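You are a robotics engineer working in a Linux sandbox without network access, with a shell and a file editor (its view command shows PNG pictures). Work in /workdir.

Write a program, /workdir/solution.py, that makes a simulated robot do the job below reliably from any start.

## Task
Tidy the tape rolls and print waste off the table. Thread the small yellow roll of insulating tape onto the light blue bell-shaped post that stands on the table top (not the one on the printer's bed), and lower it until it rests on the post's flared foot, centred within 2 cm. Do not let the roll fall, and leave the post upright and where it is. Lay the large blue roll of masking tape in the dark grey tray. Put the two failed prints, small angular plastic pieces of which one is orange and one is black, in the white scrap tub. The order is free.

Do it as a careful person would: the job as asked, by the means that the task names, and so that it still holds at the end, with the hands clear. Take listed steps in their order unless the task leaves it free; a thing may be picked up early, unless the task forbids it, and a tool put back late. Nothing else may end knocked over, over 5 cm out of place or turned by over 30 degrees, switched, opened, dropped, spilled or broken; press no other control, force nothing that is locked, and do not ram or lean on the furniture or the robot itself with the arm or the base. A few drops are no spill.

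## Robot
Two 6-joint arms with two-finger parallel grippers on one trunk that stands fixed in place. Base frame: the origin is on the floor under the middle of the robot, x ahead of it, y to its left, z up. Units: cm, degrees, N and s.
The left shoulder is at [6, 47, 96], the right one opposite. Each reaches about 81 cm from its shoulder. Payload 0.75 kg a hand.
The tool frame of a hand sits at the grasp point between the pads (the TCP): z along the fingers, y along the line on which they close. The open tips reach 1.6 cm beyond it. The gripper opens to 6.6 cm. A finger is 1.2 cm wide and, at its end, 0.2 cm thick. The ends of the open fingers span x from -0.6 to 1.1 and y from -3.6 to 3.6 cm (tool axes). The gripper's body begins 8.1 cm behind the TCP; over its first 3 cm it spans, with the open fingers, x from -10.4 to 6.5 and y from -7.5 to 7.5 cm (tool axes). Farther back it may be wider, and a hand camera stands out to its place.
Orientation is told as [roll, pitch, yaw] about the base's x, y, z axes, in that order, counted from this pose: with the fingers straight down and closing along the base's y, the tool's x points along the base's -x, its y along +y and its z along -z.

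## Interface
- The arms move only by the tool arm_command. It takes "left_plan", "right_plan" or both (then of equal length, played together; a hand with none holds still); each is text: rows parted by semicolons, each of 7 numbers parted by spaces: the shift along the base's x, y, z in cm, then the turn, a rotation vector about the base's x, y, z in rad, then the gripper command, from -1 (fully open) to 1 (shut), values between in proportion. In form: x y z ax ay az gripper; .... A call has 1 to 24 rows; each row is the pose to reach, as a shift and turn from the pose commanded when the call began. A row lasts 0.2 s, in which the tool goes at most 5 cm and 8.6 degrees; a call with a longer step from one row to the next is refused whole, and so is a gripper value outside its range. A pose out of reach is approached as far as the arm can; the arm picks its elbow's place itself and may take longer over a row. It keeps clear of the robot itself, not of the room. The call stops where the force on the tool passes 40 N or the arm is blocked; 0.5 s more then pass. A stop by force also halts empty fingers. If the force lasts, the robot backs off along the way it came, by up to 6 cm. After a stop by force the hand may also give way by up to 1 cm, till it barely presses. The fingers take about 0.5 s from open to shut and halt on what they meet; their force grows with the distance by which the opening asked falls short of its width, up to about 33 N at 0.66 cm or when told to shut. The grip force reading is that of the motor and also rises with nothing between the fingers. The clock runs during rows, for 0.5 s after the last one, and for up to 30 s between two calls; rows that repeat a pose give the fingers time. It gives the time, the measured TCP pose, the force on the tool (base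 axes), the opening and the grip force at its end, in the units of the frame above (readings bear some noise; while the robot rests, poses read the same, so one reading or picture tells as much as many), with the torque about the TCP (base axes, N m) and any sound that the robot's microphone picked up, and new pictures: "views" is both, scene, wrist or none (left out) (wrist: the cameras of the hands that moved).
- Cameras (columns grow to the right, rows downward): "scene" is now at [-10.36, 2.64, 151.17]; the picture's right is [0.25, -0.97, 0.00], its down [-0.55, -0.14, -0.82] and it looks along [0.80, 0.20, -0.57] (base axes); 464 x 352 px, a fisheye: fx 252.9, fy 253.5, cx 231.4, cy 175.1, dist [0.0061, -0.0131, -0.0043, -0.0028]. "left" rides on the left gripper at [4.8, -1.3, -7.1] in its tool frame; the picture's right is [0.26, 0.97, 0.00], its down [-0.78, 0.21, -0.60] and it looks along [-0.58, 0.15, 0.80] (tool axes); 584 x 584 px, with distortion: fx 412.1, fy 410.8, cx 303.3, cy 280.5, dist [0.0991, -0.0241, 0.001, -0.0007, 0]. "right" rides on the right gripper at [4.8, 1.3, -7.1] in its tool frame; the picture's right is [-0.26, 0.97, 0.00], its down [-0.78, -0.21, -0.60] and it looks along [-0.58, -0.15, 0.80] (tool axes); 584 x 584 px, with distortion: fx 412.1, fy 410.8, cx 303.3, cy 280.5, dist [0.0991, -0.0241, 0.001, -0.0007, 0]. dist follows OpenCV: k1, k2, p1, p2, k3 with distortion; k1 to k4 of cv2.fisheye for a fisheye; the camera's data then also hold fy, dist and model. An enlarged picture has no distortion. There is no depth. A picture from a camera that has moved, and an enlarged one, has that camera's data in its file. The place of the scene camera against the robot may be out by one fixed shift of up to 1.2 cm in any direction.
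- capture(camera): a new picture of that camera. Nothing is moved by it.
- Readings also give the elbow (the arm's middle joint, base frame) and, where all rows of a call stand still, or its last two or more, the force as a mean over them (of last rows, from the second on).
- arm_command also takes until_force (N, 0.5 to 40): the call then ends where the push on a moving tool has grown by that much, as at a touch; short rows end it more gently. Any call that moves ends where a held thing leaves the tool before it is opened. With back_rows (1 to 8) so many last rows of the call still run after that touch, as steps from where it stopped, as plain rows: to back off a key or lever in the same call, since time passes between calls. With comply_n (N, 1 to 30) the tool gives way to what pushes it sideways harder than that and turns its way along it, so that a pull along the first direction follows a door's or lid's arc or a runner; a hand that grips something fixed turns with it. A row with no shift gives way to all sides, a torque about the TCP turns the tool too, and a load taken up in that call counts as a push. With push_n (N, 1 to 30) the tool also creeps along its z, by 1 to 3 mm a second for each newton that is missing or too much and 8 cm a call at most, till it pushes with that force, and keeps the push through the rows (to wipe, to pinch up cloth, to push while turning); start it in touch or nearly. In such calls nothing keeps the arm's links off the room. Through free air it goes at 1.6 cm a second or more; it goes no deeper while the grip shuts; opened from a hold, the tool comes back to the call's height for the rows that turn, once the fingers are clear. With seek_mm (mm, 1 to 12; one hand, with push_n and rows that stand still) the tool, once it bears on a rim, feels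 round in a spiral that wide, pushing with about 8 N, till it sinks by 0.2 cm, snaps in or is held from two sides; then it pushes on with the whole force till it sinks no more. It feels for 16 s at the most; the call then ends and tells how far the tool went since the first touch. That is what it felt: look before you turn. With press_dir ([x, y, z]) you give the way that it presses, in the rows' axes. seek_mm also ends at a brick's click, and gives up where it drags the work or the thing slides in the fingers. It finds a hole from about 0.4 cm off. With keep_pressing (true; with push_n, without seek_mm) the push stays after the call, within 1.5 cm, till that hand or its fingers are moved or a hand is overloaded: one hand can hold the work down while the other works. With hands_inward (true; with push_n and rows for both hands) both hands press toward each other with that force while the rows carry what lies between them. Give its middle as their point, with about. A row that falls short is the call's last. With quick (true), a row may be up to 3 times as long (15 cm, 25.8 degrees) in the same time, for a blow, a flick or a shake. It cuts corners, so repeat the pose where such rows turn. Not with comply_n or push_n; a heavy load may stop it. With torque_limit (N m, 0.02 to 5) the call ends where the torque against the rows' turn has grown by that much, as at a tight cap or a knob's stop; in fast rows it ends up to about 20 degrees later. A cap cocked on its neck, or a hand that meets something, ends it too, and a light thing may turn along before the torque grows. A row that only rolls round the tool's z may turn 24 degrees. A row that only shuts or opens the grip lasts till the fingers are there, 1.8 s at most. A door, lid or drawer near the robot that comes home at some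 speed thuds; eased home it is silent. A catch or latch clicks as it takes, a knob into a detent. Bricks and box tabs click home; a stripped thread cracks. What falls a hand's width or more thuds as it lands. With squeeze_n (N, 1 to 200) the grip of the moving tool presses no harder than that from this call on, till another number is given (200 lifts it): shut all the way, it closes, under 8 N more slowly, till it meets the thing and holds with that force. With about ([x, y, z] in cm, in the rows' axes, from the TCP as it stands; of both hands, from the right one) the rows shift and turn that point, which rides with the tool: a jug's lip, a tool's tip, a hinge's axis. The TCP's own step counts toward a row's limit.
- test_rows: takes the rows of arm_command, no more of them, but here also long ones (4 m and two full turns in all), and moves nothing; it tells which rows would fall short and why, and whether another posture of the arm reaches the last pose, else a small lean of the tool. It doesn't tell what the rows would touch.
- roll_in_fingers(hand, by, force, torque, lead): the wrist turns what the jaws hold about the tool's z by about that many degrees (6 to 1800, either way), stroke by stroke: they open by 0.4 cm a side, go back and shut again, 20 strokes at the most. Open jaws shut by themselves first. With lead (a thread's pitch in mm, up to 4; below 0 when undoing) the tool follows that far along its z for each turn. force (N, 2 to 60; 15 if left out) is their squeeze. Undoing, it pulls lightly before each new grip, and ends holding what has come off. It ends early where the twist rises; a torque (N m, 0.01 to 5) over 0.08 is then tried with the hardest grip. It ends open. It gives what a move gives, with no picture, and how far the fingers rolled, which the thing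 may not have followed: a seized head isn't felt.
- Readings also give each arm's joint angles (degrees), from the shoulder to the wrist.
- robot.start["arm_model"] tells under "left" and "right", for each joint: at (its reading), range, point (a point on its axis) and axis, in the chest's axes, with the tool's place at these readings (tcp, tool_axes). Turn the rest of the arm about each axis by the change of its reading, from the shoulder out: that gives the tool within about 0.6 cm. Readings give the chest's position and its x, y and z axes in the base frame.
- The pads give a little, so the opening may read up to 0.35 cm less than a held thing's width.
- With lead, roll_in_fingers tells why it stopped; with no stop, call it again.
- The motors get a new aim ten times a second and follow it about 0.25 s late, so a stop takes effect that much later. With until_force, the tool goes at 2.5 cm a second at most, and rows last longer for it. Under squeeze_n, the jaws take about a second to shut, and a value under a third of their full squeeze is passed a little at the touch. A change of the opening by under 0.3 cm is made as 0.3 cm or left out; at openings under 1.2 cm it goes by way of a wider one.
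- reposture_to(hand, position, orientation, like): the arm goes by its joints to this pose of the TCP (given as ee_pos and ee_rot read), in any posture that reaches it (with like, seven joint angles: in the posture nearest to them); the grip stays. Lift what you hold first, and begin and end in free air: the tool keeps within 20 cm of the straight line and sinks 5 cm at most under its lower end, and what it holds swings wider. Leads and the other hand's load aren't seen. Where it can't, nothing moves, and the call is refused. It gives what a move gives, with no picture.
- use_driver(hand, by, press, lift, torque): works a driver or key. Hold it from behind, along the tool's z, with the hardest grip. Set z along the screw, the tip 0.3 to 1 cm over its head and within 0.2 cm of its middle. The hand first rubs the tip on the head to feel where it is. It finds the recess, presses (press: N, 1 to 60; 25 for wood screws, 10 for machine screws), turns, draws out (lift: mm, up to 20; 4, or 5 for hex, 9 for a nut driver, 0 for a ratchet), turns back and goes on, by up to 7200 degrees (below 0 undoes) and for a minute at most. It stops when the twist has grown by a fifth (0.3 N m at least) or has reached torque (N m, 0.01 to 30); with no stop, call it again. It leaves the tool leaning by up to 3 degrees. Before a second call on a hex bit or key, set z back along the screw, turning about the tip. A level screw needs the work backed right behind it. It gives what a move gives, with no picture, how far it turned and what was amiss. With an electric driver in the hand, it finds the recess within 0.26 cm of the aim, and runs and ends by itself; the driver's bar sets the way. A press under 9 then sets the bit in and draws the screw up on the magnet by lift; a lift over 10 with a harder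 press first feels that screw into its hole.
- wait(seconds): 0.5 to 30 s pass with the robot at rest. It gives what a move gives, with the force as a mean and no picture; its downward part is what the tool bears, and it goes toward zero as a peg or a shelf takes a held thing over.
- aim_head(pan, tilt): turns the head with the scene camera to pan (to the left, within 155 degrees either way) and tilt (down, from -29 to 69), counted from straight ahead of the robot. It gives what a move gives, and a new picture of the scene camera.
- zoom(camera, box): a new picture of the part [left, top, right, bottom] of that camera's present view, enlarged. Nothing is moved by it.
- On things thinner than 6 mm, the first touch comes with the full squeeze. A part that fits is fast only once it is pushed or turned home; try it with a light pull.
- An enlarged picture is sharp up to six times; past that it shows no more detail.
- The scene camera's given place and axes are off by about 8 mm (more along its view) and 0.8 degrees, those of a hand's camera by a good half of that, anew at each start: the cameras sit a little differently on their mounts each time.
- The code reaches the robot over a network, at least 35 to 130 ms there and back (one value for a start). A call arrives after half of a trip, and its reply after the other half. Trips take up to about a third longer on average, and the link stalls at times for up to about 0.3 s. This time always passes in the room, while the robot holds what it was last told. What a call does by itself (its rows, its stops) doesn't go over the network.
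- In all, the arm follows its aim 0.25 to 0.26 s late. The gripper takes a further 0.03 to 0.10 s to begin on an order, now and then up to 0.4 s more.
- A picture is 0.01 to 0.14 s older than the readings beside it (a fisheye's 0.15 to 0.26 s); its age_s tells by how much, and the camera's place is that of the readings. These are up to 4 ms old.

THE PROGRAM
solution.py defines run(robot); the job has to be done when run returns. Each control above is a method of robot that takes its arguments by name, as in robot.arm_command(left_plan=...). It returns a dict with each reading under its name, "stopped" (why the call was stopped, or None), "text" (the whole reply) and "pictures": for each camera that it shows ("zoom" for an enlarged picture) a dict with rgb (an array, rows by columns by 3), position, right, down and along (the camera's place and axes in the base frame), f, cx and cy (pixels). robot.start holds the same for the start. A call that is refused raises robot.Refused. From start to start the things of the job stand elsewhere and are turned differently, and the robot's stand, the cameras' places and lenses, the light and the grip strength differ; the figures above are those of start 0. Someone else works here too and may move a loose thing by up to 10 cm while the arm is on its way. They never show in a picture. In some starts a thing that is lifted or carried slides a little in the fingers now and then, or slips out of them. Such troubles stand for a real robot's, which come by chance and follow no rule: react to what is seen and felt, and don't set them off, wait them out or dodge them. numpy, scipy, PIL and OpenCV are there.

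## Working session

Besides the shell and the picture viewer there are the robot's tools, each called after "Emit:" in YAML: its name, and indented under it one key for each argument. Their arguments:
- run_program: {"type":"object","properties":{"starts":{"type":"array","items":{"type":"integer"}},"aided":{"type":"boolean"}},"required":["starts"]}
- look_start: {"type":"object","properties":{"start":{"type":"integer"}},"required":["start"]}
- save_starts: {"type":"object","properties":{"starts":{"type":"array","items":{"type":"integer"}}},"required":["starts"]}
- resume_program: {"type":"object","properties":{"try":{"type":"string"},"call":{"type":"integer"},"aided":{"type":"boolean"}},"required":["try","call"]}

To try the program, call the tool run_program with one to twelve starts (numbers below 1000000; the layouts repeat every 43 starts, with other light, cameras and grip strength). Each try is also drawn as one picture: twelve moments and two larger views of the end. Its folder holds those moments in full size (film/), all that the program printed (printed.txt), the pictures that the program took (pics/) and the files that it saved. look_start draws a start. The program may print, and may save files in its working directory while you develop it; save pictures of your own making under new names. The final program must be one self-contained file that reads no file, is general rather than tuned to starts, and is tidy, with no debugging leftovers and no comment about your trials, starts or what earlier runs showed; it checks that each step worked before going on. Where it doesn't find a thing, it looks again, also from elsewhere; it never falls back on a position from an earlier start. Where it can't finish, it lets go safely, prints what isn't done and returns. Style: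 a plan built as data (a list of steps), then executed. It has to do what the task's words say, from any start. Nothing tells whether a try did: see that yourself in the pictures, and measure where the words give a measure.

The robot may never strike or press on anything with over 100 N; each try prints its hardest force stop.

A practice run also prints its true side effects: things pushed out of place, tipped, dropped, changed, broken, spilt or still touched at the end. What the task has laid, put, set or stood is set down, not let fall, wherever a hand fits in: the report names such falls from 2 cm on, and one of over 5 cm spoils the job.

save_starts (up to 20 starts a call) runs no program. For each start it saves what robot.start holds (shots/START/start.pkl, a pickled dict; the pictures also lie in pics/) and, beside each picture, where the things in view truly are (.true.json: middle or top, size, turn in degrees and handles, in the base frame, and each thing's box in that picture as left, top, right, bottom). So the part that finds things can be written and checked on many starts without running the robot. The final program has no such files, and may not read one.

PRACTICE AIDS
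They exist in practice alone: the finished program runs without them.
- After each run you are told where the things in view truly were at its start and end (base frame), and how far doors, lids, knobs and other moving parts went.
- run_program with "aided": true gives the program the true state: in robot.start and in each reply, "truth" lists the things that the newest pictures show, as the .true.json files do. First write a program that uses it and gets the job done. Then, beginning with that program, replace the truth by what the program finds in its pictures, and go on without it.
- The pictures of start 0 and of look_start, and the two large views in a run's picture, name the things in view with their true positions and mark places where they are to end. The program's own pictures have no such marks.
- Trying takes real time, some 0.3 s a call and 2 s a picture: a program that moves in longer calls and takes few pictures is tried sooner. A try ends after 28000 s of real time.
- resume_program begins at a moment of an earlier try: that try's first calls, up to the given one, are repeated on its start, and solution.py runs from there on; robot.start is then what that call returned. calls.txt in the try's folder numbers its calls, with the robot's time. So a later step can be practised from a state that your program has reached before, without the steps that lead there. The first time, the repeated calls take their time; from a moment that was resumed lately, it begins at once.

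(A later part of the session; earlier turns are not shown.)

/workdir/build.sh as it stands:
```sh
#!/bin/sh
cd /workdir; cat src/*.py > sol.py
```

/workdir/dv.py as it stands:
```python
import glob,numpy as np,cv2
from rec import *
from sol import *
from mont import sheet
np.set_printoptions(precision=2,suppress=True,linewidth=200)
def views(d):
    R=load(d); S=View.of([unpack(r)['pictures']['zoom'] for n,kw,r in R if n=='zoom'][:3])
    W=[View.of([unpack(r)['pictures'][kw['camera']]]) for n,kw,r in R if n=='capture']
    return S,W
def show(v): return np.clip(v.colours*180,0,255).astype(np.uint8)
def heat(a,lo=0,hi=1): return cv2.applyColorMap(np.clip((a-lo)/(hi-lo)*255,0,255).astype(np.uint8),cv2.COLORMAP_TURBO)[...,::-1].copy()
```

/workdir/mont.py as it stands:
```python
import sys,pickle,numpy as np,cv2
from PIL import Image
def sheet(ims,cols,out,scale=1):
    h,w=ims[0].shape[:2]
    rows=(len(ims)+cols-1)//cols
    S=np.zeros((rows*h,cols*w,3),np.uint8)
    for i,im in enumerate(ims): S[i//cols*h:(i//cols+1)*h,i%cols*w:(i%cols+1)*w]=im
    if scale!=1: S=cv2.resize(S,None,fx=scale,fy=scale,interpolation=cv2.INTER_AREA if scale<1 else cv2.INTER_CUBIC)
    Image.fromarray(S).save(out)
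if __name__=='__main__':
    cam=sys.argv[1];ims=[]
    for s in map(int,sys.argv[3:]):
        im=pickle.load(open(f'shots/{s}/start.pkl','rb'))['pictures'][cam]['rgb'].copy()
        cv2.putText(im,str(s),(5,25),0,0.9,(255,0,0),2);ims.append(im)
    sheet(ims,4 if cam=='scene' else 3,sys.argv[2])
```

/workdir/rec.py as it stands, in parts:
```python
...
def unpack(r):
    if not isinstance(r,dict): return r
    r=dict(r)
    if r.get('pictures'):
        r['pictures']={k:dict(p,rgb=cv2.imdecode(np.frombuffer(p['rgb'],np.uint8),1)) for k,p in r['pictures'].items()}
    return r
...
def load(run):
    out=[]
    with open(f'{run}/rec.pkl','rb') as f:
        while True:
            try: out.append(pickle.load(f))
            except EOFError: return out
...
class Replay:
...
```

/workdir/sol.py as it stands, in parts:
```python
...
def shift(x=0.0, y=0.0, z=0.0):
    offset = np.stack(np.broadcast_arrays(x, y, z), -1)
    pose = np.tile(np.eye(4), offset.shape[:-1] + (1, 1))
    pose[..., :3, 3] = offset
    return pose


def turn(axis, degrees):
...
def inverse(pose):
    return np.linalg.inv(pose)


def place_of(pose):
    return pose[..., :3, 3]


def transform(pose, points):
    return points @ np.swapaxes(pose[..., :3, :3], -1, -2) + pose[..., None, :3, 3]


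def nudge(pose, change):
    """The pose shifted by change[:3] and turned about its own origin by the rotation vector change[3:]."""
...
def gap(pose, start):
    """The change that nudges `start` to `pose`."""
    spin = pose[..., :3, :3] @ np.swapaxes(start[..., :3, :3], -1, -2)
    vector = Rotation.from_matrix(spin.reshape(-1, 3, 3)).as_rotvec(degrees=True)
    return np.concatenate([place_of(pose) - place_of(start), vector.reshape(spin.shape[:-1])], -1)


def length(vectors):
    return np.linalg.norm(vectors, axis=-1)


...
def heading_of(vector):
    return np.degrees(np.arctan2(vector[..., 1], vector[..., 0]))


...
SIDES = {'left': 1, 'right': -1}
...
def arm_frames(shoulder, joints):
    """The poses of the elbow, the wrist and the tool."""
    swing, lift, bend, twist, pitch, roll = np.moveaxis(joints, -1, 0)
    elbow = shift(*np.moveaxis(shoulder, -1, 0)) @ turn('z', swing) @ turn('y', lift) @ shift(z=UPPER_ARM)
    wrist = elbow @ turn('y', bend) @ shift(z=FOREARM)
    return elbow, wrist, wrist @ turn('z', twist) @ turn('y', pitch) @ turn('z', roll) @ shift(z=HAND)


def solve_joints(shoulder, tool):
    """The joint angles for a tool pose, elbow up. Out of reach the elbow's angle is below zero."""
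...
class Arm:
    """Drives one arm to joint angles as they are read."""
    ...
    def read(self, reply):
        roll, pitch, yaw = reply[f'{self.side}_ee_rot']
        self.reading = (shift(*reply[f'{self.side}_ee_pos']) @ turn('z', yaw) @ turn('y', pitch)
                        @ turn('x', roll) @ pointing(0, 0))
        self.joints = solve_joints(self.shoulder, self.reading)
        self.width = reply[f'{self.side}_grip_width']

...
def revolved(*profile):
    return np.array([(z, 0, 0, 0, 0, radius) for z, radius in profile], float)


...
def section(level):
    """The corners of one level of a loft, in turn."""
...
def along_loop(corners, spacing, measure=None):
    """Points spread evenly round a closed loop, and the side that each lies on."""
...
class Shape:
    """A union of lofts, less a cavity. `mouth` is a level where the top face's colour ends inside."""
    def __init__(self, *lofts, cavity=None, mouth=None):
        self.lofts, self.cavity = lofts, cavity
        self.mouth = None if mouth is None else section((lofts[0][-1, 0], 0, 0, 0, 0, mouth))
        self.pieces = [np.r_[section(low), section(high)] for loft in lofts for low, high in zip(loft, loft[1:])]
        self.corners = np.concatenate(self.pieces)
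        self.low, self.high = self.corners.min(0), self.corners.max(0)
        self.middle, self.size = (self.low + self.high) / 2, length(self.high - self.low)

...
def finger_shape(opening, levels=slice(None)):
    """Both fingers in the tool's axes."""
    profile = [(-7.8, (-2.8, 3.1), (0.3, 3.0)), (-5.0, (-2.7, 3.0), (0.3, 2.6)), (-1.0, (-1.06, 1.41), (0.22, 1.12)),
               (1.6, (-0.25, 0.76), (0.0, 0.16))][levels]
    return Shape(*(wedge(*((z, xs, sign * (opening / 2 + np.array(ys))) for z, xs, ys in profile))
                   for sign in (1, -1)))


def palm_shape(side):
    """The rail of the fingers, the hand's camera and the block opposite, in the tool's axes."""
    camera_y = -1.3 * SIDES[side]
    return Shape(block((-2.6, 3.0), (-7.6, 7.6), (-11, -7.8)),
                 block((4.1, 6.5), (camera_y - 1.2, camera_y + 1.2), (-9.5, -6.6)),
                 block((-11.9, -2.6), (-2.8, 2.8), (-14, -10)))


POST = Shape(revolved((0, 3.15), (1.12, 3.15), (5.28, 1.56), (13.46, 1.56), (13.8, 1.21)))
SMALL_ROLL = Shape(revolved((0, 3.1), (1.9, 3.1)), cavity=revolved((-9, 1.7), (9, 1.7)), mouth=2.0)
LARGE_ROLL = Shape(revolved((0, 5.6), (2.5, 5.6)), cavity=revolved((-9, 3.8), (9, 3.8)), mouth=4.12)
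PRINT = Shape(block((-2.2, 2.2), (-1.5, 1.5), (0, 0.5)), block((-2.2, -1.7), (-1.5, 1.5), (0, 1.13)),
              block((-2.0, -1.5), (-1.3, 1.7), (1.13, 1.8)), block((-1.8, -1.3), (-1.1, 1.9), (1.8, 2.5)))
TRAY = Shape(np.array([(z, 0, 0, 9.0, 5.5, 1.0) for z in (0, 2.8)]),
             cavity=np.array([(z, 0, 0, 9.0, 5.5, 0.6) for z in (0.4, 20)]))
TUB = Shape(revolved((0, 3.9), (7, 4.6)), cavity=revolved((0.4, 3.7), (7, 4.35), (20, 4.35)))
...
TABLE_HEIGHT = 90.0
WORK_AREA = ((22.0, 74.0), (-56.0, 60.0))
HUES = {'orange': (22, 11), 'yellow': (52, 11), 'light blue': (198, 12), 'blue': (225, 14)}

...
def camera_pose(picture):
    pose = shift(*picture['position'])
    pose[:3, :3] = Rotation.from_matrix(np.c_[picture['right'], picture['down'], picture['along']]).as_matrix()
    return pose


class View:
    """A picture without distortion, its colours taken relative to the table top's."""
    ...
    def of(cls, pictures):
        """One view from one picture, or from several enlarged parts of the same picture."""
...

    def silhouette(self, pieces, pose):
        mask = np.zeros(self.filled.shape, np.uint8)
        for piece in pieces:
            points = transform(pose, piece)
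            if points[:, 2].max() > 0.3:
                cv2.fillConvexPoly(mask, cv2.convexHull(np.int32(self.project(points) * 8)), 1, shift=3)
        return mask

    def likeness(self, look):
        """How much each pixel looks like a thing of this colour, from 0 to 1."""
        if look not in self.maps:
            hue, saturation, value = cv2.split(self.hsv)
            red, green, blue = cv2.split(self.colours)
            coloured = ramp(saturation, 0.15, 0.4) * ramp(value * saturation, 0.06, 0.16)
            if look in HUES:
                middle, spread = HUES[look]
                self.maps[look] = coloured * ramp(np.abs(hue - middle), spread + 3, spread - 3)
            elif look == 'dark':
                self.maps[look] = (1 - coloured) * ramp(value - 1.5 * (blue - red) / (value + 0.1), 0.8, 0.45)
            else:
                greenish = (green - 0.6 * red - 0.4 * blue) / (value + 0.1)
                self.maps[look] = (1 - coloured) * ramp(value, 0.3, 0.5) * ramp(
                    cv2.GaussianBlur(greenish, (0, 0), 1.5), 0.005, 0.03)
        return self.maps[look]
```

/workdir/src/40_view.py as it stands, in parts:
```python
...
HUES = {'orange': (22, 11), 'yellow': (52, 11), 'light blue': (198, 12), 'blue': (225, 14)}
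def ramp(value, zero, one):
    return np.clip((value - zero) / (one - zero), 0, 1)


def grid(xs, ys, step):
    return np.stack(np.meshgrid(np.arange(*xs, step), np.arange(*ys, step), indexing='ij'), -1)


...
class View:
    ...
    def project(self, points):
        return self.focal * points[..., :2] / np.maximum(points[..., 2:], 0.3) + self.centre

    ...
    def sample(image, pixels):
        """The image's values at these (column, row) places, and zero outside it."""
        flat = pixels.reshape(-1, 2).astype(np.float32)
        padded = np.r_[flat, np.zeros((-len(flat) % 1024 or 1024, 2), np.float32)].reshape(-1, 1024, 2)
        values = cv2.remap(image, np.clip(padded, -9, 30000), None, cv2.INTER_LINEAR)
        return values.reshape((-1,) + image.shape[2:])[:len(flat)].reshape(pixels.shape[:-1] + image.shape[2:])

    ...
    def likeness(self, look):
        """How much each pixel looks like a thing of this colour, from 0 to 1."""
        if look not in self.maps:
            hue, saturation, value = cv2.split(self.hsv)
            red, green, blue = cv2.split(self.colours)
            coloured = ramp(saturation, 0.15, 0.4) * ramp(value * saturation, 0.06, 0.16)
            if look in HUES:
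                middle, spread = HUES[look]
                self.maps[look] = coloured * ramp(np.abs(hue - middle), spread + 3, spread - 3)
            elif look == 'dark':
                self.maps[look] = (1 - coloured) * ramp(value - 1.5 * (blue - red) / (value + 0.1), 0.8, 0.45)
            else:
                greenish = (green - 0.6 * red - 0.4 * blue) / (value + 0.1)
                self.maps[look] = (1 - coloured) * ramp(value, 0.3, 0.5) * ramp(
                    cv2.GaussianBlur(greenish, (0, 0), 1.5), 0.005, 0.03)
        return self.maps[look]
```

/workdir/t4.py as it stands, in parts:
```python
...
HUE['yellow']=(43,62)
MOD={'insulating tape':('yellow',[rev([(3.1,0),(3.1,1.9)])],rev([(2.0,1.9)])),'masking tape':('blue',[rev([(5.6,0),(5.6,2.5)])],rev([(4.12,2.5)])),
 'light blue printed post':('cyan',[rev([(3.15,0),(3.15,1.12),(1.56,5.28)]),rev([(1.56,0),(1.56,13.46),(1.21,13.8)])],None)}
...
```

View /workdir/v/a.png

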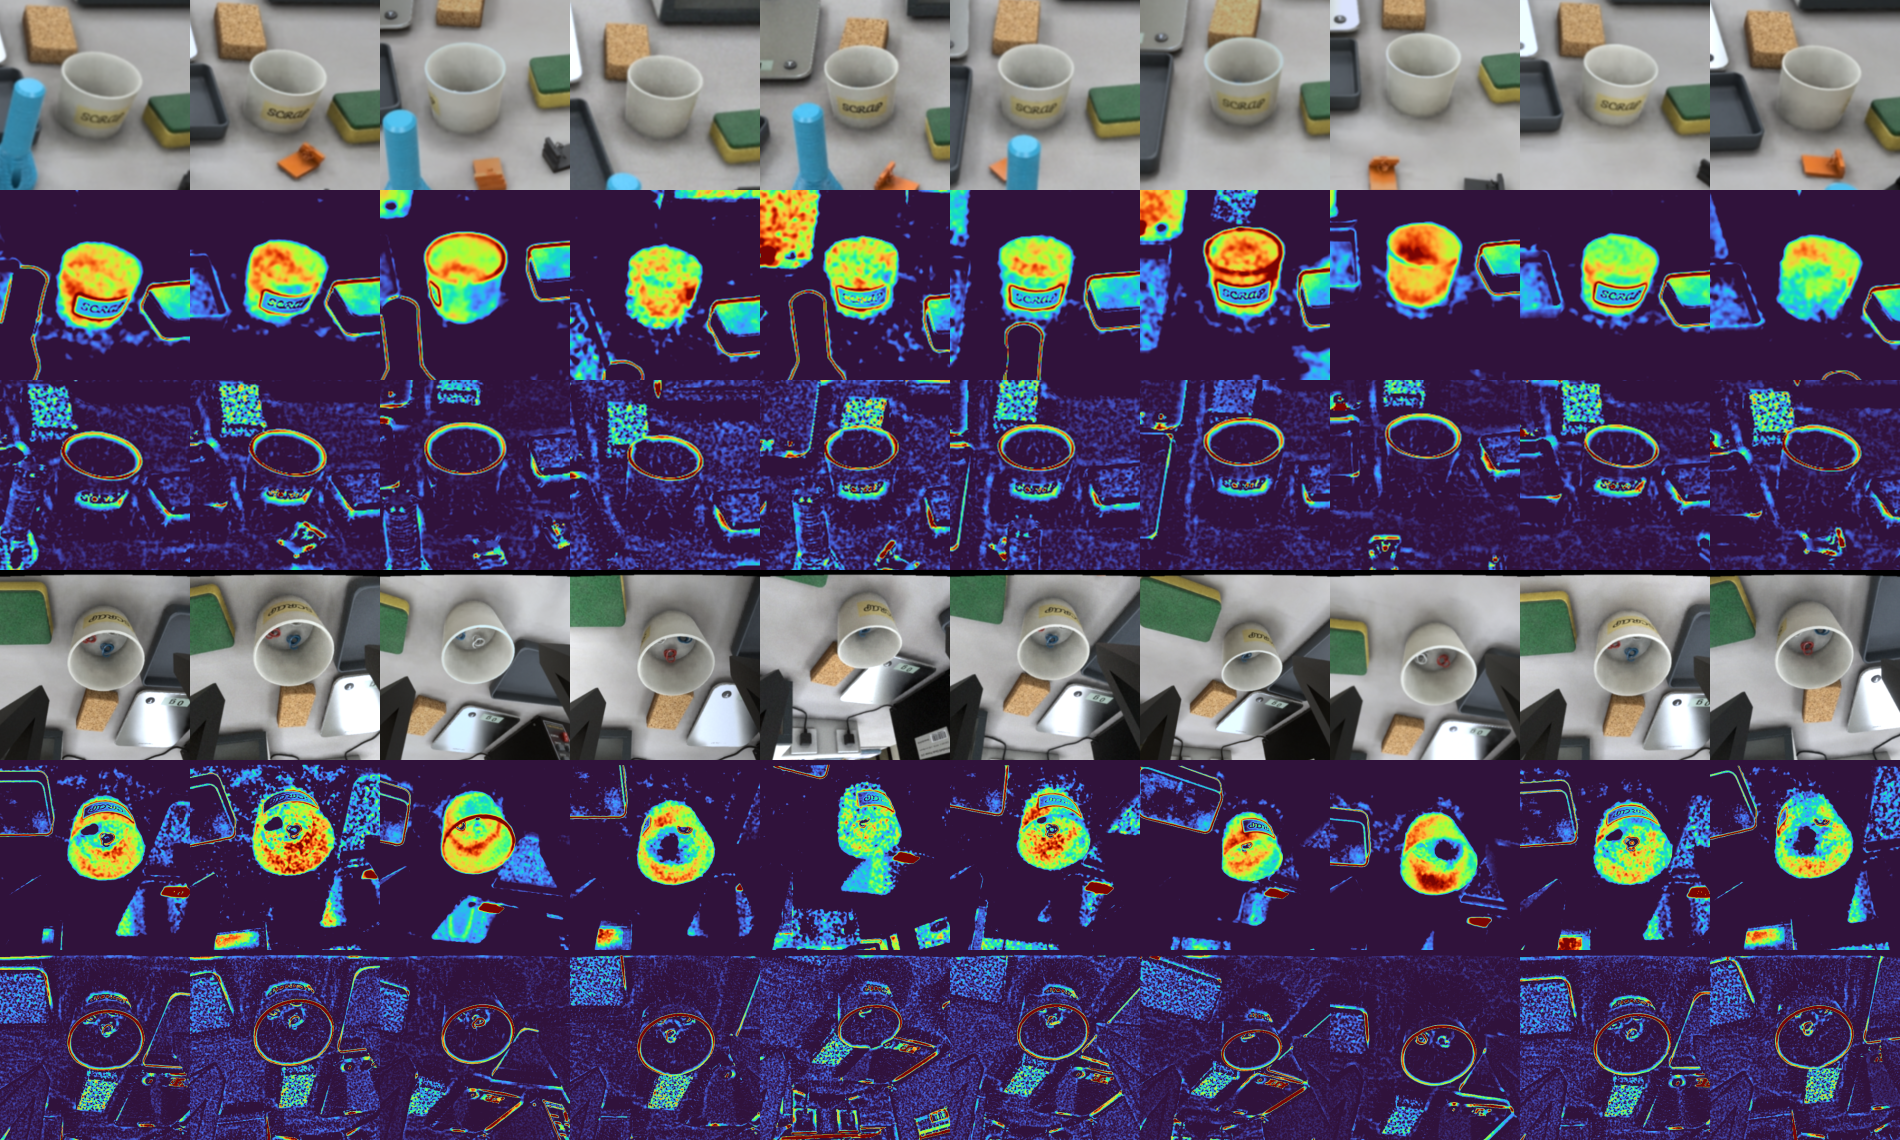

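```bash
cd /workdir; python - <<'EOF'
s=open('src/40_view.py').read()
old=s[s.index("            red, green, blue = cv2.split"):]
new='''            coloured = ramp(saturation, 0.15, 0.4) * ramp(value * saturation, 0.06, 0.16)
            if look in HUES:
                middle, spread = HUES[look]
                self.maps[look] = coloured * ramp(np.abs(hue - middle), spread + 3, spread - 3)
            elif look == 'dark':
                bluish = (self.colours[..., 2] - self.colours[..., 0]) / (value + 0.1)
                self.maps[look] = (1 - coloured) * ramp(value - 1.5 * bluish, 0.8, 0.45)
            else:
                ridge = cv2.morphologyEx(value, cv2.MORPH_TOPHAT, np.ones((11, 11), np.uint8))
                self.maps[look] = (1 - coloured) * ramp(value, 0.6, 0.8) * ramp(ridge, 0.04, 0.14)
        return self.maps[look]

    def blurred(self, look, pixels):
        """The likeness as seen at a coarser grain; a thin rim is first widened to it."""
        key = look, max(int(round(pixels)), 1)
        if key not in self.maps:
            width = key[1] | 1 if look == 'pale rim' else 1
            widened = cv2.dilate(self.likeness(look), np.ones((width, width), np.uint8))
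            self.maps[key] = cv2.GaussianBlur(widened, (0, 0), key[1] / 3)
        return self.maps[key]

'''
s=s.replace(old,new); open('src/40_view.py','w').write(s)
EOF
cat > src/45_fit.py <<'EOF'

# --------------------------------------------------------------------------- fitting shapes to outlines

Pattern = namedtuple('Pattern', 'shape look slack')
Fit = namedtuple('Fit', 'pose weights offsets support surprise')
GRAIN = 0.5


def edge_stencil(look):
    """Weights of the likeness just inside, on and just outside an outline."""
    return np.array([-0.5, 1, -0.5] if look == 'pale rim' else [1, 0, -1], np.float32)


def outline(view, shape, pose, count):
    """About `count` points of the shape's outline, in the camera's axes, and their outward normals."""
    loops = [transform(pose, piece) for piece in shape.pieces]
    hulls = [cv2.convexHull(np.float32(view.project(loop)), returnPoints=False)[:, 0] for loop in loops]
    loops = [loop[hull] for loop, hull in zip(loops, hulls)]
    if shape.mouth is not None:
        mouth = transform(pose, shape.mouth)
        loops.append(mouth[cv2.convexHull(np.float32(view.project(mouth)), clockwise=True, returnPoints=False)[:, 0]])
    flats = [view.project(loop) for loop in loops]
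    spacing = 2.7 * length(np.ptp(np.concatenate(flats), axis=0)) / count
    sides = [np.roll(flat, -1, 0) - flat for flat in flats]
    outward = [side[:, ::-1] * (1, -1) / (length(side)[:, None] + 1e-9) for side in sides]
    points, normals = [], []
    for index, (loop, flat) in enumerate(zip(loops, flats)):
        spread, side = along_loop(loop, spacing, flat)
        beside, free = view.project(spread) + 0.7 * outward[index][side], spread[:, 2] > 1
        for other in range(len(hulls) if index < len(hulls) else 0):
            if other != index:
                free &= (beside @ outward[other].T - (flats[other] * outward[other]).sum(1)).max(1) > 0
        points.append(spread[free])
        normals.append(outward[index][side][free])
    return np.concatenate(points), np.concatenate(normals)


def pixel_rates(view, pose, points):
    """How the points move in the picture as the pose is nudged: points by 2 by 6."""
    x, y, z = points.T
    zero = np.zeros(len(points))
    by_place = view.focal * np.moveaxis(np.array([[1 / z, zero, -x / z ** 2], [zero, 1 / z, -y / z ** 2]]), -1, 0)
    return np.concatenate([by_place, np.radians(np.cross((points - place_of(pose))[:, None], by_place))], -1)


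def slide(view, clear, pattern, pose, covariance):
    """Slides the outline over the picture as far as the covariance allows; gives the best score and pose."""
    points, normals = outline(view, pattern.shape, pose, 50)
    if len(points) < 10:
        return 0.0, pose
    middle = transform(pose, pattern.shape.middle[None])
    grain = GRAIN * view.focal / max(points[:, 2].mean(), 5)
    rates = pixel_rates(view, pose, middle)[0]
    doubt = rates @ covariance @ rates.T + np.eye(2) * (grain / 3) ** 2
    steps = np.minimum(3.5 * np.sqrt(np.diag(doubt)) // grain, 25)
    moves = grain * grid((-steps[0], steps[0] + 1), (-steps[1], steps[1] + 1), 1).reshape(-1, 2)
    surprise = (moves @ np.linalg.inv(doubt) * moves).sum(1)
    moves, surprise = moves[surprise < 14], surprise[surprise < 14]
    probes = view.project(points) + grain * normals * np.array([-1, 0, 1])[:, None, None] + moves[:, None, None]
    contrast = edge_stencil(pattern.look) @ view.sample(view.blurred(pattern.look, grain), probes)
    usable = view.sample(clear, probes).min(1)
    scores = (contrast * usable).sum(1) / np.maximum(usable.sum(1), 0.6 * len(points))
    best = np.argmax(scores - 0.005 * surprise)
    goal = view.project(middle)[0] + moves[best]
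    for _ in range(2):
        middle = transform(pose, pattern.shape.middle[None])
        rates = pixel_rates(view, pose, middle)[0]
        gain = covariance @ rates.T @ np.linalg.inv(rates @ covariance @ rates.T + np.eye(2))
        pose = nudge(pose, gain @ (goal - view.project(middle)[0]))
    return scores[best], pose


def find_edges(view, clear, look, pixels, normals, reach):
    """For each outline point: how far out its edge lies, how clear that is, and whether it can be seen."""
    along = np.arange(-np.ceil(reach) - 5, np.ceil(reach) + 5.5)
    probes = pixels[:, None] + normals[:, None] * along[:, None]
    stencil = np.zeros(9 if look == 'pale rim' else 5)
    stencil[[0, len(stencil) // 2, -1]] = edge_stencil(look)
    contrast = ndimage.correlate1d(view.sample(view.likeness(look), probes), stencil, axis=1)
    usable = ndimage.minimum_filter1d(view.sample(clear, probes), 5, axis=1)
    best = np.argmax(contrast * usable * np.maximum(1 - 0.5 * (along / reach) ** 2, 0) * (np.abs(along) <= reach), 1)
    colours = view.sample(view.colours, probes)
    sharpness = (np.maximum(ndimage.correlate1d(colours.sum(2), stencil, axis=1), 0) if look == 'pale rim'
                 else length(np.gradient(colours, axis=1)))
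    weights = sharpness ** 3 * (np.abs(along - along[best, None]) <= 2) + 1e-12
    every = np.arange(len(pixels))
    return (weights @ along / weights.sum(1), (contrast * usable)[every, best], usable[:, len(along) // 2] > 0)


def fit_outline(view, clear, pattern, pose, expected, covariance):
    """Fits the pose to the edges near its outline, or gives None where too little of it is in view.

    The result holds what the picture alone tells: weights @ gap(true pose, pose) should equal offsets.
    """
    prior = np.linalg.inv(np.linalg.cholesky(covariance))
    swell = 0.0
    for narrowing in (1.4, 1.0, 0.7, 0.4, 0.25, 0.15, 0.15):
        points, normals = outline(view, pattern.shape, pose, 160)
        if len(points) < 20:
            return None
        scale = view.focal / np.median(points[:, 2])
        noise = np.hypot(0.5, pattern.slack * scale)
        reach = max(narrowing * GRAIN * scale, 3 * noise + 1)
        misses, contrast, usable = find_edges(view, clear, pattern.look, view.project(points), normals, reach)
        if usable.mean() < 0.15:
            return None
        agreement = usable * ramp(contrast, 0.1, 0.35) / (1 + ((misses - swell) / (0.5 * reach)) ** 2) ** 2
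        rates = np.einsum('ni,nij->nj', normals, pixel_rates(view, pose, points))
        # The first column lets the whole outline swell a little, as blur and the shape's errors make it.
        rows = np.c_[np.ones(len(points)), rates, misses] * np.sqrt(agreement * 40 / len(points))[:, None] / noise
        rows = np.linalg.qr(np.r_[rows, np.eye(1, 8) / (0.7 * noise)], mode='r')[:7]
        strayed = gap(pose, expected)
        system = np.r_[rows, np.c_[np.zeros(6), prior, -prior @ strayed]]
        solution = np.linalg.lstsq(system[:, :7], system[:, 7], rcond=None)[0]
        swell, step, pose = solution[0], solution[1:], nudge(pose, solution[1:])
    hits = usable & (contrast > 0.2) & (np.abs(misses - swell - rates @ step) < 2 * noise + 0.3)
    weights = rows[1:, 1:7]
    return Fit(pose, weights, rows[1:, 7] - weights @ step, hits.sum() / max(usable.sum(), 0.25 * len(points)),
               np.sum((system[:, :7] @ solution - system[:, 7]) ** 2))

EOF
cat > src/50_estimator.py <<'EOF'

# ------------------------------------------------------------------------------------------ calibration
# A chain leads from the base to a camera or a thing. It has three blocks of six unknowns: the offsets of an
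# arm's joints, the error of the carrier (a tool or the table) and the body's own error.

Chain = namedtuple('Chain', 'on_arm shoulder joints nominal blocks')
Sighting = namedtuple('Sighting', 'camera thing pose weights offsets time')
UNMODELLED = np.array([0.06, 0.06, 0.06, 0.4, 0.4, 0.4])


def stacked(records):
    return type(records[0])(*(stacked(column) if isinstance(column[0], Chain) else np.array(column)
                              for column in zip(*records)))


def chain_poses(chain, values):
    tool = arm_frames(chain.shoulder, chain.joints + values[..., 0, :])[2]
    carrier = np.where(np.asarray(chain.on_arm)[..., None, None], tool, np.eye(4))
    return carrier @ nudge(np.eye(4), values[..., 1, :]) @ nudge(chain.nominal, values[..., 2, :])


class Estimator:
    """Robust least squares over all sightings so far; the later ones count for more."""

    def __init__(self):
        self.values, self.spreads, self.covariance = np.zeros((0, 6)), np.zeros(0), np.zeros((0, 0))
        self.sightings = []
        self.time = 0

    def add_block(self, *spreads):
        self.values, self.spreads = np.r_[self.values, np.zeros((1, 6))], np.r_[self.spreads, spreads]
        self.covariance = np.pad(self.covariance, (0, 6))
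        self.covariance[-6:, -6:] = np.diag(np.square(spreads))
        return len(self.values) - 1

    def pose(self, chain):
        return chain_poses(chain, self.values[list(chain.blocks)])

    def relative(self, cameras, things):
        """Each thing's pose in its camera, and the rates at which all unknowns change that pose."""
        blocks, step = np.c_[cameras.blocks, things.blocks], 1e-5
        trials = step * np.eye(19, 18, -1).reshape(19, 1, 3, 6)
        seers = inverse(chain_poses(cameras, self.values[cameras.blocks] + trials))
        seen = chain_poses(things, self.values[things.blocks] + trials)
        poses = seers[0] @ seen[0]
        local = gap(np.r_[seers[1:] @ seen[0], seers[0] @ seen[1:]], poses) / step
        rates = np.zeros((len(blocks), self.values.size, 6))
        columns = (6 * blocks[:, :, None] + np.arange(6)).reshape(len(blocks), 36)
        np.add.at(rates, (np.arange(len(blocks))[:, None], columns), np.moveaxis(local, 0, 1))
        return poses, np.swapaxes(rates, 1, 2)

    def expect(self, camera, thing):
        """Where the camera should see the thing, and the covariance of that pose."""
        (pose,), (rates,) = self.relative(stacked([camera]), stacked([thing]))
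        return pose, rates @ self.covariance @ rates.T + np.diag(UNMODELLED ** 2)

    def add_sighting(self, camera, thing, fit):
        soften = np.linalg.inv(np.linalg.cholesky(np.eye(6) + fit.weights * UNMODELLED ** 2 @ fit.weights.T))
        self.sightings.append(Sighting(camera, thing, fit.pose, soften @ fit.weights, soften @ fit.offsets, self.time))
        sightings = stacked(self.sightings)
        for trusting in (True, False):
            poses, rates = self.relative(sightings.camera, sightings.thing)
            misses = sightings.offsets - np.einsum('nij,nj->ni', sightings.weights, gap(poses, sightings.pose))
            trust = 1 / (1 + np.sum(misses ** 2, 1) / 15) / (1 + 0.1 * (self.time - sightings.time))
            trust[-1] = 1 if trusting else trust[-1]
            rows = (np.sqrt(trust)[:, None, None] * sightings.weights @ rates * self.spreads).reshape(misses.size, -1)
            spread = np.linalg.inv(rows.T @ rows + np.eye(self.values.size))
            pull = rows.T @ (np.sqrt(trust)[:, None] * misses).ravel() - self.values.ravel() / (self.spreads + 1e-12)
            self.values += (self.spreads * (spread @ pull)).reshape(-1, 6)
        self.covariance = spread * np.outer(self.spreads, self.spreads)

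EOF
./build.sh; python -c "import sol"
```

```text
(no output)
```

```bash
cd /workdir; python - <<'EOF'
s=open('src/40_view.py').read()
old=s[s.index("    def silhouette("):s.index("    def likeness(")]
new='''    def silhouette(self, shape, pose, margin):
        """The pixels that the shape hides, widened by `margin` cm. A vessel's opening hides nothing."""
        mask = np.zeros(self.filled.shape, np.uint8)
        opening = [section(shape.cavity[1])] if shape.vessel else []
        for colour, pieces in ((1, shape.pieces), (0, opening)):
            for points in (transform(pose, piece) for piece in pieces):
                if points[:, 2].max() > 0.3:
                    hull = cv2.convexHull(np.int32(self.project(points)))
                    cv2.fillConvexPoly(mask, hull, colour)
                    cv2.polylines(mask, [hull], True, 1, int(2 * margin * self.focal / max(points[:, 2].max(), 5)) + 1)
        return mask > 0

'''
s=s.replace(old,new); open('src/40_view.py','w').write(s)
s=open('src/30_shapes.py').read()
s=s.replace("        self.lofts, self.cavity = lofts, cavity\n","        self.lofts, self.cavity = lofts, cavity\n        self.vessel = cavity is not None and mouth is None\n")
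s=s.replace("for z in (0.4, 20)]","for z in (0.4, 2.8, 20)]")
s=s.replace("TUB = ","WRIST = Shape(revolved((-23, 3.3), (-11, 3.3)))\nLIMB = Shape(revolved((-33, 4.5), (0, 3.3)))\nTUB = ")
open('src/30_shapes.py','w').write(s)
EOF
cat > src/60_world.py <<'EOF'

# ------------------------------------------------------------------------------- what is known of the room

Kind = namedtuple('Kind', 'shape pattern symmetry')
Body = namedtuple('Body', 'carrier nominal block')
KINDS = {
    'post': Kind(POST, Pattern(POST, 'light blue', 0.03), 0),
    'masking tape': Kind(LARGE_ROLL, Pattern(LARGE_ROLL, 'blue', 0.03), 0),
    'insulating tape': Kind(SMALL_ROLL, Pattern(SMALL_ROLL, 'yellow', 0.025), 0),
    'orange print': Kind(PRINT, Pattern(PRINT, 'orange', 0.07), 360),
    'tub': Kind(TUB, Pattern(Shape(revolved((6.99, 4.5), (7, 4.5))), 'pale rim', 0.04), 0),
    'tray': Kind(TRAY, Pattern(TRAY, 'dark', 0.08), 180),
    'black print': Kind(PRINT, Pattern(PRINT, 'dark', 0.07), 360),
}


class World:
    """The calibration and the poses of the things, kept up to date from pictures."""

    def __init__(self, arms):
        self.arms, self.estimator, self.things = arms, Estimator(), {}
        add = self.estimator.add_block
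        self.exact, self.table = add(0, 0, 0, 0, 0, 0), add(0, 0, 0.5, 0, 0, 0)
        self.carriers = {'head': (self.exact, self.exact), 'table': (self.exact, self.table)}
        self.mounts = {'head': add(0.7, 0.7, 0.9, 0.7, 0.7, 0.7)}
        for side in arms:
            self.carriers[side] = add(1.2, 0.8, 0.8, 3.5, 3.0, 3.5), add(0.35, 0.35, 0.35, 0.2, 0.2, 0.2)
            self.mounts[side] = add(0.4, 0.4, 0.45, 0.5, 0.5, 0.5)

    def chain(self, body):
        blocks, arm = self.carriers[body.carrier] + (body.block,), self.arms.get(body.carrier)
        if arm is None:
            return Chain(False, np.zeros(3), np.zeros(6), body.nominal, blocks)
        return Chain(True, arm.shoulder, arm.joints, body.nominal, blocks)

    def pose(self, name):
        return self.estimator.pose(self.chain(self.things[name]))

    def table_height(self):
        return TABLE_HEIGHT + self.estimator.values[self.table, 2]

    def frames(self, side, joints):
        """The true poses of the elbow, the wrist and the tool when the joints read so."""
        offsets, error = self.estimator.values[list(self.carriers[side])]
        elbow, wrist, tool = arm_frames(self.arms[side].shoulder, joints + offsets)
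        return elbow, wrist, tool @ nudge(np.eye(4), error)

    def tool(self, side):
        return self.frames(side, self.arms[side].joints)[2]

    def joints_for(self, side, tool):
        offsets, error = self.estimator.values[list(self.carriers[side])]
        return solve_joints(self.arms[side].shoulder, tool @ inverse(nudge(np.eye(4), error))) - offsets

    def camera(self, carrier, picture):
        nominal = camera_pose(picture)
        if carrier in self.arms:
            nominal = inverse(self.arms[carrier].reading) @ nominal
        return Body(carrier, nominal, self.mounts[carrier])

    def put(self, name, carrier, pose, spreads):
        """Starts afresh with a thing: it now rides on `carrier`, at about `pose`."""
        base = self.estimator.pose(self.chain(Body(carrier, np.eye(4), self.exact)))
        self.things[name] = Body(carrier, inverse(base) @ pose, self.estimator.add_block(*spreads))

    def cover(self, view, camera, but):
        """For each pixel, the distance to the nearest known body there other than `but`."""
        bodies = [(KINDS[name].shape, self.pose(name), 0.25) for name in self.things if name != but]
        for side, arm in self.arms.items():
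            elbow, wrist, tool = self.frames(side, arm.joints)
            if side != camera.carrier:
                bodies += [(finger_shape(arm.width), tool, 0.4), (palm_shape(side), tool, 0.8), (WRIST, tool, 1.0),
                           (LIMB, wrist, 1.5), (LIMB, elbow, 3.0)]
            elif but != 'fingers':
                bodies.append((finger_shape(arm.width), tool, 0.15))
        to_camera = inverse(self.estimator.pose(self.chain(camera)))
        cover = np.where(view.filled > 0, np.inf, 0)
        for shape, pose, margin in bodies:
            hidden = view.silhouette(shape, to_camera @ pose, margin)
            cover[hidden] = np.minimum(cover[hidden], length(transform(to_camera @ pose, shape.corners)).min())
        return cover

    @staticmethod
    def clear(cover, pattern, pose):
        return (cover > length(transform(pose, pattern.shape.middle[None])[0])).astype(np.uint8)

    def confirm(self, view, camera, name):
        """Refines a thing's pose. Tells whether it is where it should be, or None if it is out of sight."""
        if name == 'fingers':
            body = Body(camera.carrier, np.eye(4), self.exact)
            pattern = Pattern(finger_shape(self.arms[camera.carrier].width, slice(2, None)), 'dark', 0.03)
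        else:
            body, pattern = self.things[name], KINDS[name].pattern
        expected, covariance = self.estimator.expect(self.chain(camera), self.chain(body))
        clear = self.clear(self.cover(view, camera, name), pattern, expected)
        if name == 'fingers':
            root = finger_shape(self.arms[camera.carrier].width, slice(3))
            clear[view.silhouette(root, expected, 0.1)] = 0
        points, _ = outline(view, pattern.shape, expected, 50)
        if len(points) < 10 or view.sample(clear, view.project(points)).mean() < 0.2:
            return None
        _, start = slide(view, clear, pattern, expected, covariance)
        fit = fit_outline(view, clear, pattern, start, expected, covariance)
        if fit is None or fit.support < 0.55 or fit.surprise > 30:
            return False
        self.estimator.add_sighting(self.chain(camera), self.chain(body), fit)
        return True

    def search(self, view, camera, name, spots):
        """Looks for a thing that stands on the table near one of these spots; tells whether it was found."""
        _, pattern, symmetry = KINDS[name]
        cover, to_base = self.cover(view, camera, name), self.estimator.pose(self.chain(camera))
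        to_camera, level = inverse(to_base), np.zeros((6, 6))
        level[:3, :3] = to_camera[:3, :2] @ to_camera[:3, :2].T
        alike = cv2.dilate(view.likeness(pattern.look), np.ones((7, 7), np.uint8))
        guesses = []
        for x, y in spots:
            spot = to_camera @ shift(x, y, self.table_height())
            clear = self.clear(cover, pattern, spot)
            patch = grid((-6, 6.1), (-6, 6.1), 0.75).reshape(-1, 2)
            pixels = view.project(transform(spot, np.c_[patch, np.full(len(patch), pattern.shape.middle[2])]))
            if (view.sample(alike, pixels) * view.sample(clear, pixels)).max() > 0.5:
                guesses += [slide(view, clear, pattern, spot @ turn('z', yaw), 4 * level)
                            for yaw in range(0, symmetry or 1, 15)]
        block, found = self.estimator.add_block(5, 5, 0.03, 0.3, 0.3, 20 if symmetry else 0), []
        for _, pose in sorted(guesses, key=lambda guess: -guess[0])[:8 if symmetry else 3]:
            clear = self.clear(cover, pattern, pose)
            score, pose = slide(view, clear, pattern, pose, 0.2 * level)
            body = Body('table', shift(z=TABLE_HEIGHT - self.table_height()) @ to_base @ pose, block)
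            fit = fit_outline(view, clear, pattern, pose, *self.estimator.expect(self.chain(camera), self.chain(body)))
            if fit is not None and score > 0.35 and fit.support > 0.55 and fit.surprise < 30:
                found.append((score + fit.support, body, fit))
        if found:
            _, self.things[name], fit = max(found, key=lambda entry: entry[0])
            self.estimator.add_sighting(self.chain(camera), self.chain(self.things[name]), fit)
        return bool(found)

EOF
./build.sh
cat >> dv.py <<'EOF'
import sol,time
LAST=[]
_fit=sol.fit_outline
def fit_spy(view,clear,pattern,pose,expected,cov):
    f=_fit(view,clear,pattern,pose,expected,cov); LAST.append((clear,pattern,pose,expected,f)); return f
sol.fit_outline=fit_spy
def draw(im,view,shape,pose,col,clear=None):
    P,n=outline(view,shape,pose,160); uv=view.project(P)
    ok=np.ones(len(P)) if clear is None else view.sample(clear,uv)
    for u,o in zip(uv,ok):
        if abs(u).max()<5000: cv2.circle(im,tuple(np.int32(u*4).tolist()),4,col if o else (128,128,0),-1,shift=2)
TN={'post':'light blue printed post','masking tape':'masking tape','insulating tape':'insulating tape','orange print':'failed print','black print':'failed print','tub':'scrap tub','tray':'finished parts tray'}
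def err(W,name,truth):
    T=W.pose(name); c=transform(T,np.array([[0,0.2,1.25] if 'print' in name else KINDS[name].shape.middle]))[0]
    ts=[t for t in truth if t['name']==TN[name]]
    if not ts: return np.zeros(4)*np.nan
    t=min(ts,key=lambda t:length(np.array(t['centre'])-c)); sy=KINDS[name].symmetry
    return np.r_[c-t['centre'],((heading_of(T[:3,0])-t['yaw']+sy/2)%sy-sy/2) if sy else 0]
EOF
cat > a5.py <<'EOF'
from dv import *
import sys
ims=[];wims=[]
for d in sorted(glob.glob('runs/011*'))[int(sys.argv[1]):int(sys.argv[2])]:
    R=load(d); rb=Replay(d); arms={s:Arm(rb,s) for s in SIDES}; W=World(arms); Z=[]; truth=[]; print(d)
    for n,kw,r in R[1:]:
        r=unpack(r)
        if 'left_ee_pos' in r:
            for a in arms.values(): a.read(r)
        if n=='zoom':
            Z.append(r['pictures']['zoom']); truth+=r['truth']
            if len(Z)==3:
                v=View.of(Z); cam=W.camera('head',Z[0]); im=show(v); t0=time.time(); o=[]
                for name in KINDS:
                    LAST.clear(); ok=W.search(v,cam,name,grid(*WORK_AREA,9).reshape(-1,2)+4)
                    o.append(f"{name[:4]} {ok:d} {max([l[4].support for l in LAST if l[4]] or [0]):.2f}")
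                    if ok: draw(im,v,KINDS[name].pattern.shape,W.estimator.expect(W.chain(cam),W.chain(W.things[name]))[0],(255,0,0))
                ims.append(cv2.resize(im,(1300,470))); print(' | '.join(o),'%.1fs'%(time.time()-t0))
        if n=='capture':
            s=kw['camera']; v=View.of([r['pictures'][s]]); cam=W.camera(s,r['pictures'][s]); im=show(v); o=[]; W.estimator.time+=1; t0=time.time()
            for name in ['fingers']+list(W.things):
                LAST.clear(); ok=W.confirm(v,cam,name)
                if LAST:
                    c,p,st,ex,f=LAST[-1]; o.append(f"{name[:4]} {'+' if ok else 'NO'}"+(f" {f.support:.2f} {f.surprise:.0f}" if f else ''))
                    draw(im,v,p.shape,f.pose if f else st,(0,255,0) if ok else (255,0,0),c)
            wims.append(cv2.resize(im,(584,584))); print('  ',s[0],' | '.join(o),'%.1fs'%(time.time()-t0))
    if len(sys.argv)>3: print({n[:4]:np.round(err(W,n,truth),1).tolist() for n in W.things})
sheet(ims,2,'v/a.png',0.7); sheet(wims[:15],5,'v/b.png',0.66)
EOF
python a5.py 0 3 e
```

```text
runs/011_start46
post 1 1.00 | mask 1 1.00 | insu 1 0.91 | oran 1 0.99 | tub 1 1.00 | tray 1 0.77 | blac 1 0.98 5.8s
   r fing + 0.95 3 | oran + 0.99 13 | tub + 0.99 2 | tray + 0.70 6 | blac + 0.98 1 0.1s
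   r fing + 1.00 1 | post + 0.99 3 | oran + 0.99 4 | tub + 1.00 0 | tray + 0.87 21 | blac + 0.99 1 0.1s
   r fing NO 0.48 1 | tub + 1.00 3 | tray NO 0.45 2 0.1s
   l fing + 0.68 8 | mask + 1.00 8 | tray + 0.82 8 0.1s
   l fing + 0.90 1 | post + 1.00 2 | tub + 1.00 1 | tray + 0.61 4 0.1s
{'post': [-0.4, 0.5, 0.1, 0.0], 'mask': [-0.3, 0.5, 0.1, 0.0], 'insu': [-0.2, 0.4, 0.1, 0.0], 'oran': [-0.3, 0.4, 0.0, 1.5], 'tub': [-0.5, 0.5, 0.1, 0.0], 'tray': [-0.3, 0.8, 0.1, -0.7], 'blac': [-0.4, 0.4, 0.0, 1.1]}
runs/011_start48
post 1 1.00 | mask 1 1.00 | insu 1 0.95 | oran 1 0.99 | tub 1 1.00 | tray 1 0.72 | blac 1 0.98 5.3s
   r fing + 0.97 7 | oran + 0.98 4 | tub + 1.00 6 | blac + 1.00 3 0.1s
   r fing + 0.68 1 | oran + 0.99 2 | tub + 1.00 2 | blac + 1.00 1 0.1s
   r fing + 0.61 1 | tub + 1.00 1 0.1s
   l fing + 0.93 5 | mask + 1.00 1 0.1s
   l fing + 0.76 1 | post + 1.00 3 | oran + 0.97 4 | tub + 1.00 2 0.1s
{'post': [0.7, 0.1, -0.1, 0.0], 'mask': [0.7, 0.3, -0.1, 0.0], 'insu': [0.7, 0.2, -0.1, 0.0], 'oran': [0.7, 0.2, -0.2, -1.6], 'tub': [0.5, 0.2, -0.1, 0.0], 'tray': [-41.0, 50.1, -0.1, -2.0], 'blac': [0.6, 0.2, -0.2, -0.8]}
runs/011_start52
post 1 1.00 | mask 1 1.00 | insu 1 0.90 | oran 1 1.00 | tub 1 1.00 | tray 1 0.98 | blac 1 0.98 5.8s
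   r fing + 0.97 2 | oran + 0.92 2 | tub + 1.00 2 | tray + 0.84 2 | blac + 0.98 3 0.1s
   r fing + 0.98 1 | post + 1.00 2 | oran + 0.99 4 | tub + 1.00 1 | tray + 0.98 3 | blac + 0.91 3 0.1s
   r fing + 0.71 2 | tub + 1.00 1 | tray + 0.82 2 0.1s
   l fing + 0.95 3 | mask + 0.99 3 | tray + 0.89 4 0.1s
   l fing NO 0.39 5 | tray + 0.94 6 0.1s
{'post': [-0.2, 0.2, 0.2, 0.0], 'mask': [-0.5, 0.3, 0.3, 0.0], 'insu': [-0.3, 0.3, 0.3, 0.0], 'oran': [-0.2, 0.2, 0.2, 1.1], 'tub': [-0.3, 0.2, 0.2, 0.0], 'tray': [-0.6, 0.3, 0.2, -0.3], 'blac': [-0.1, 0.2, 0.2, 1.0]}
```

View /workdir/v/b.png

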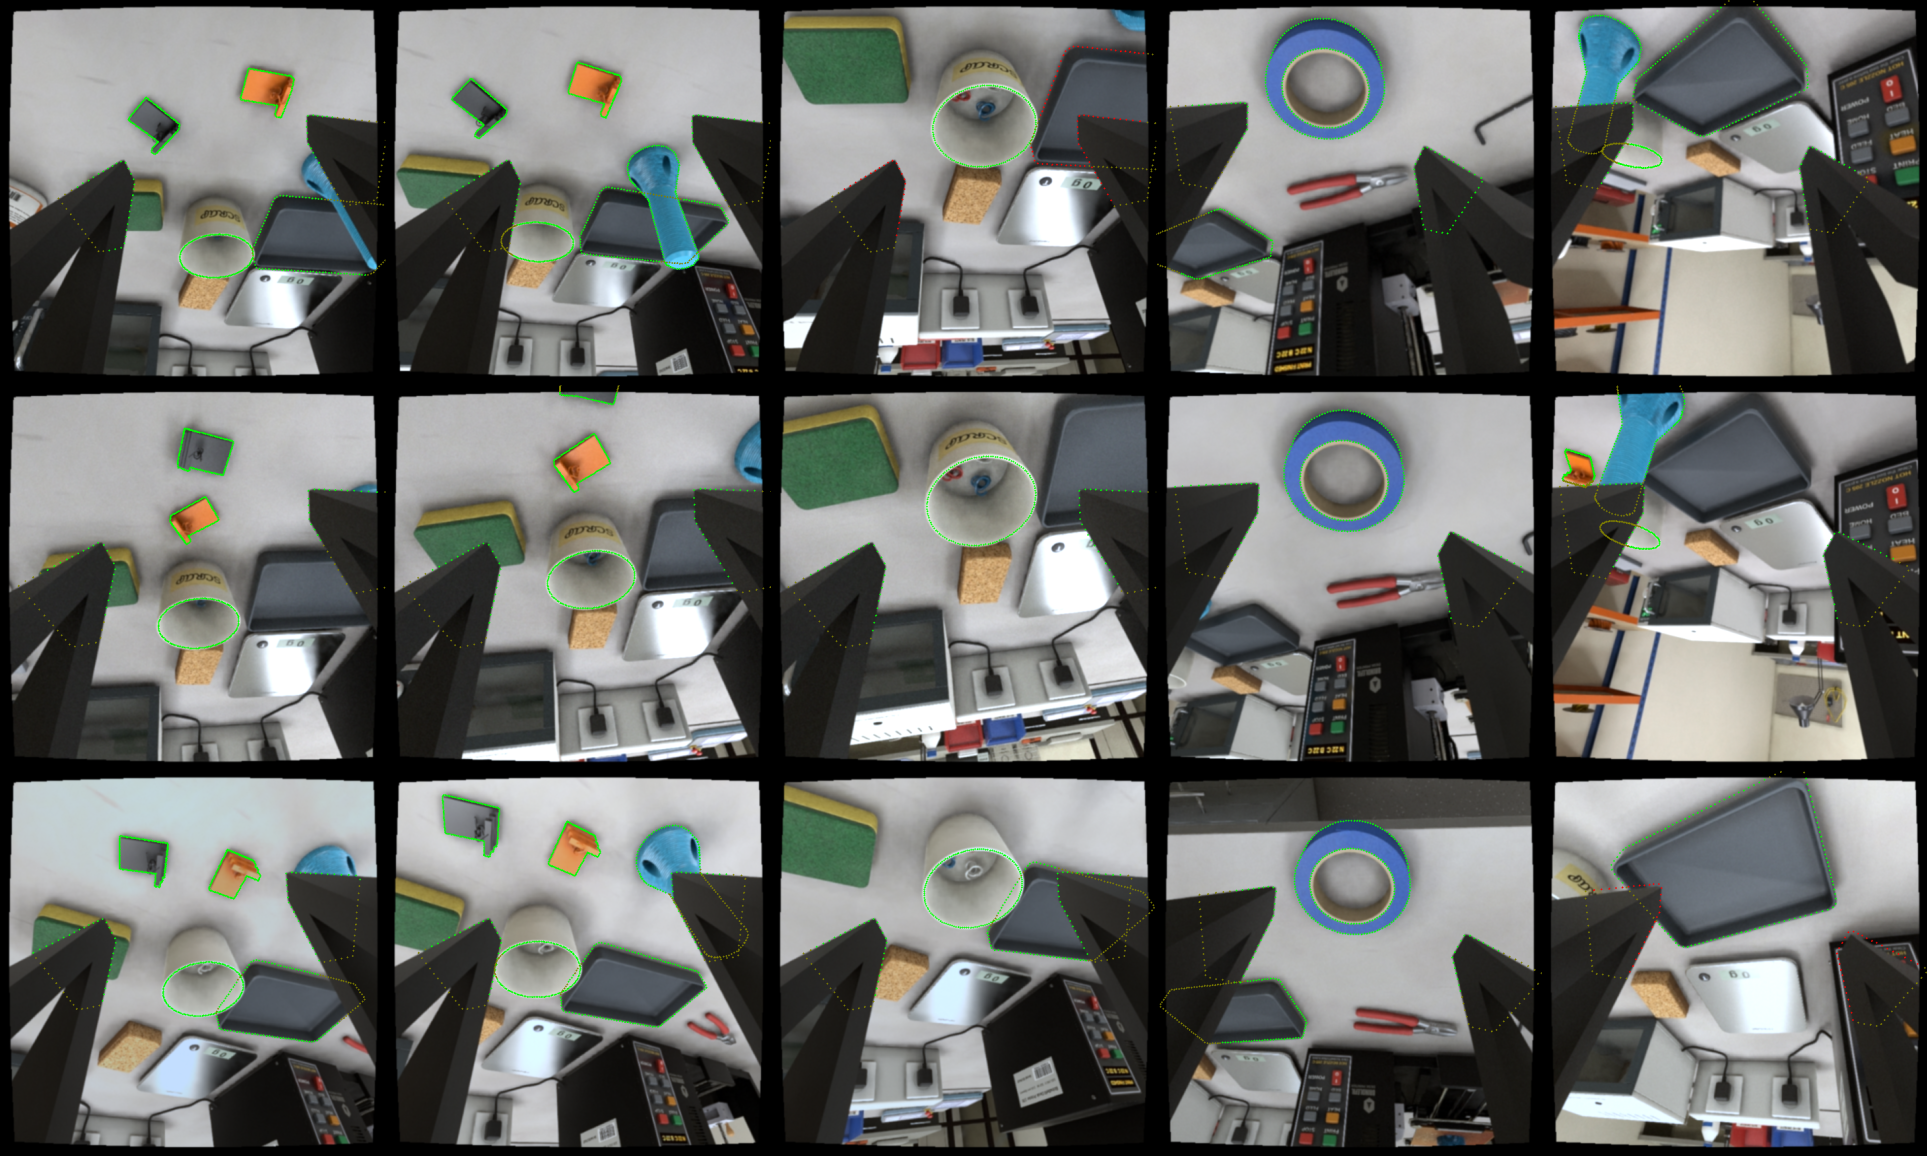

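```bash
cd /workdir; cat > a6.py <<'EOF'
from dv import *
ims=[]
for d in ['runs/011_start48','runs/011_start52','runs/011_start69','runs/011_start81']:
    S,W=views(d); v=W[4]
    bl=cv2.GaussianBlur((v.colours[...,2]-v.colours[...,0])/(v.hsv[...,2]+0.1),(0,0),1)
    ims+=[show(v)[:330,40:560],heat(bl,-0.1,0.2)[:330,40:560],heat(v.hsv[...,2],0,1.1)[:330,40:560]]
sheet(ims,3,'v/a.png',1.15)
EOF
python a6.py
```

```text
(no output)
```

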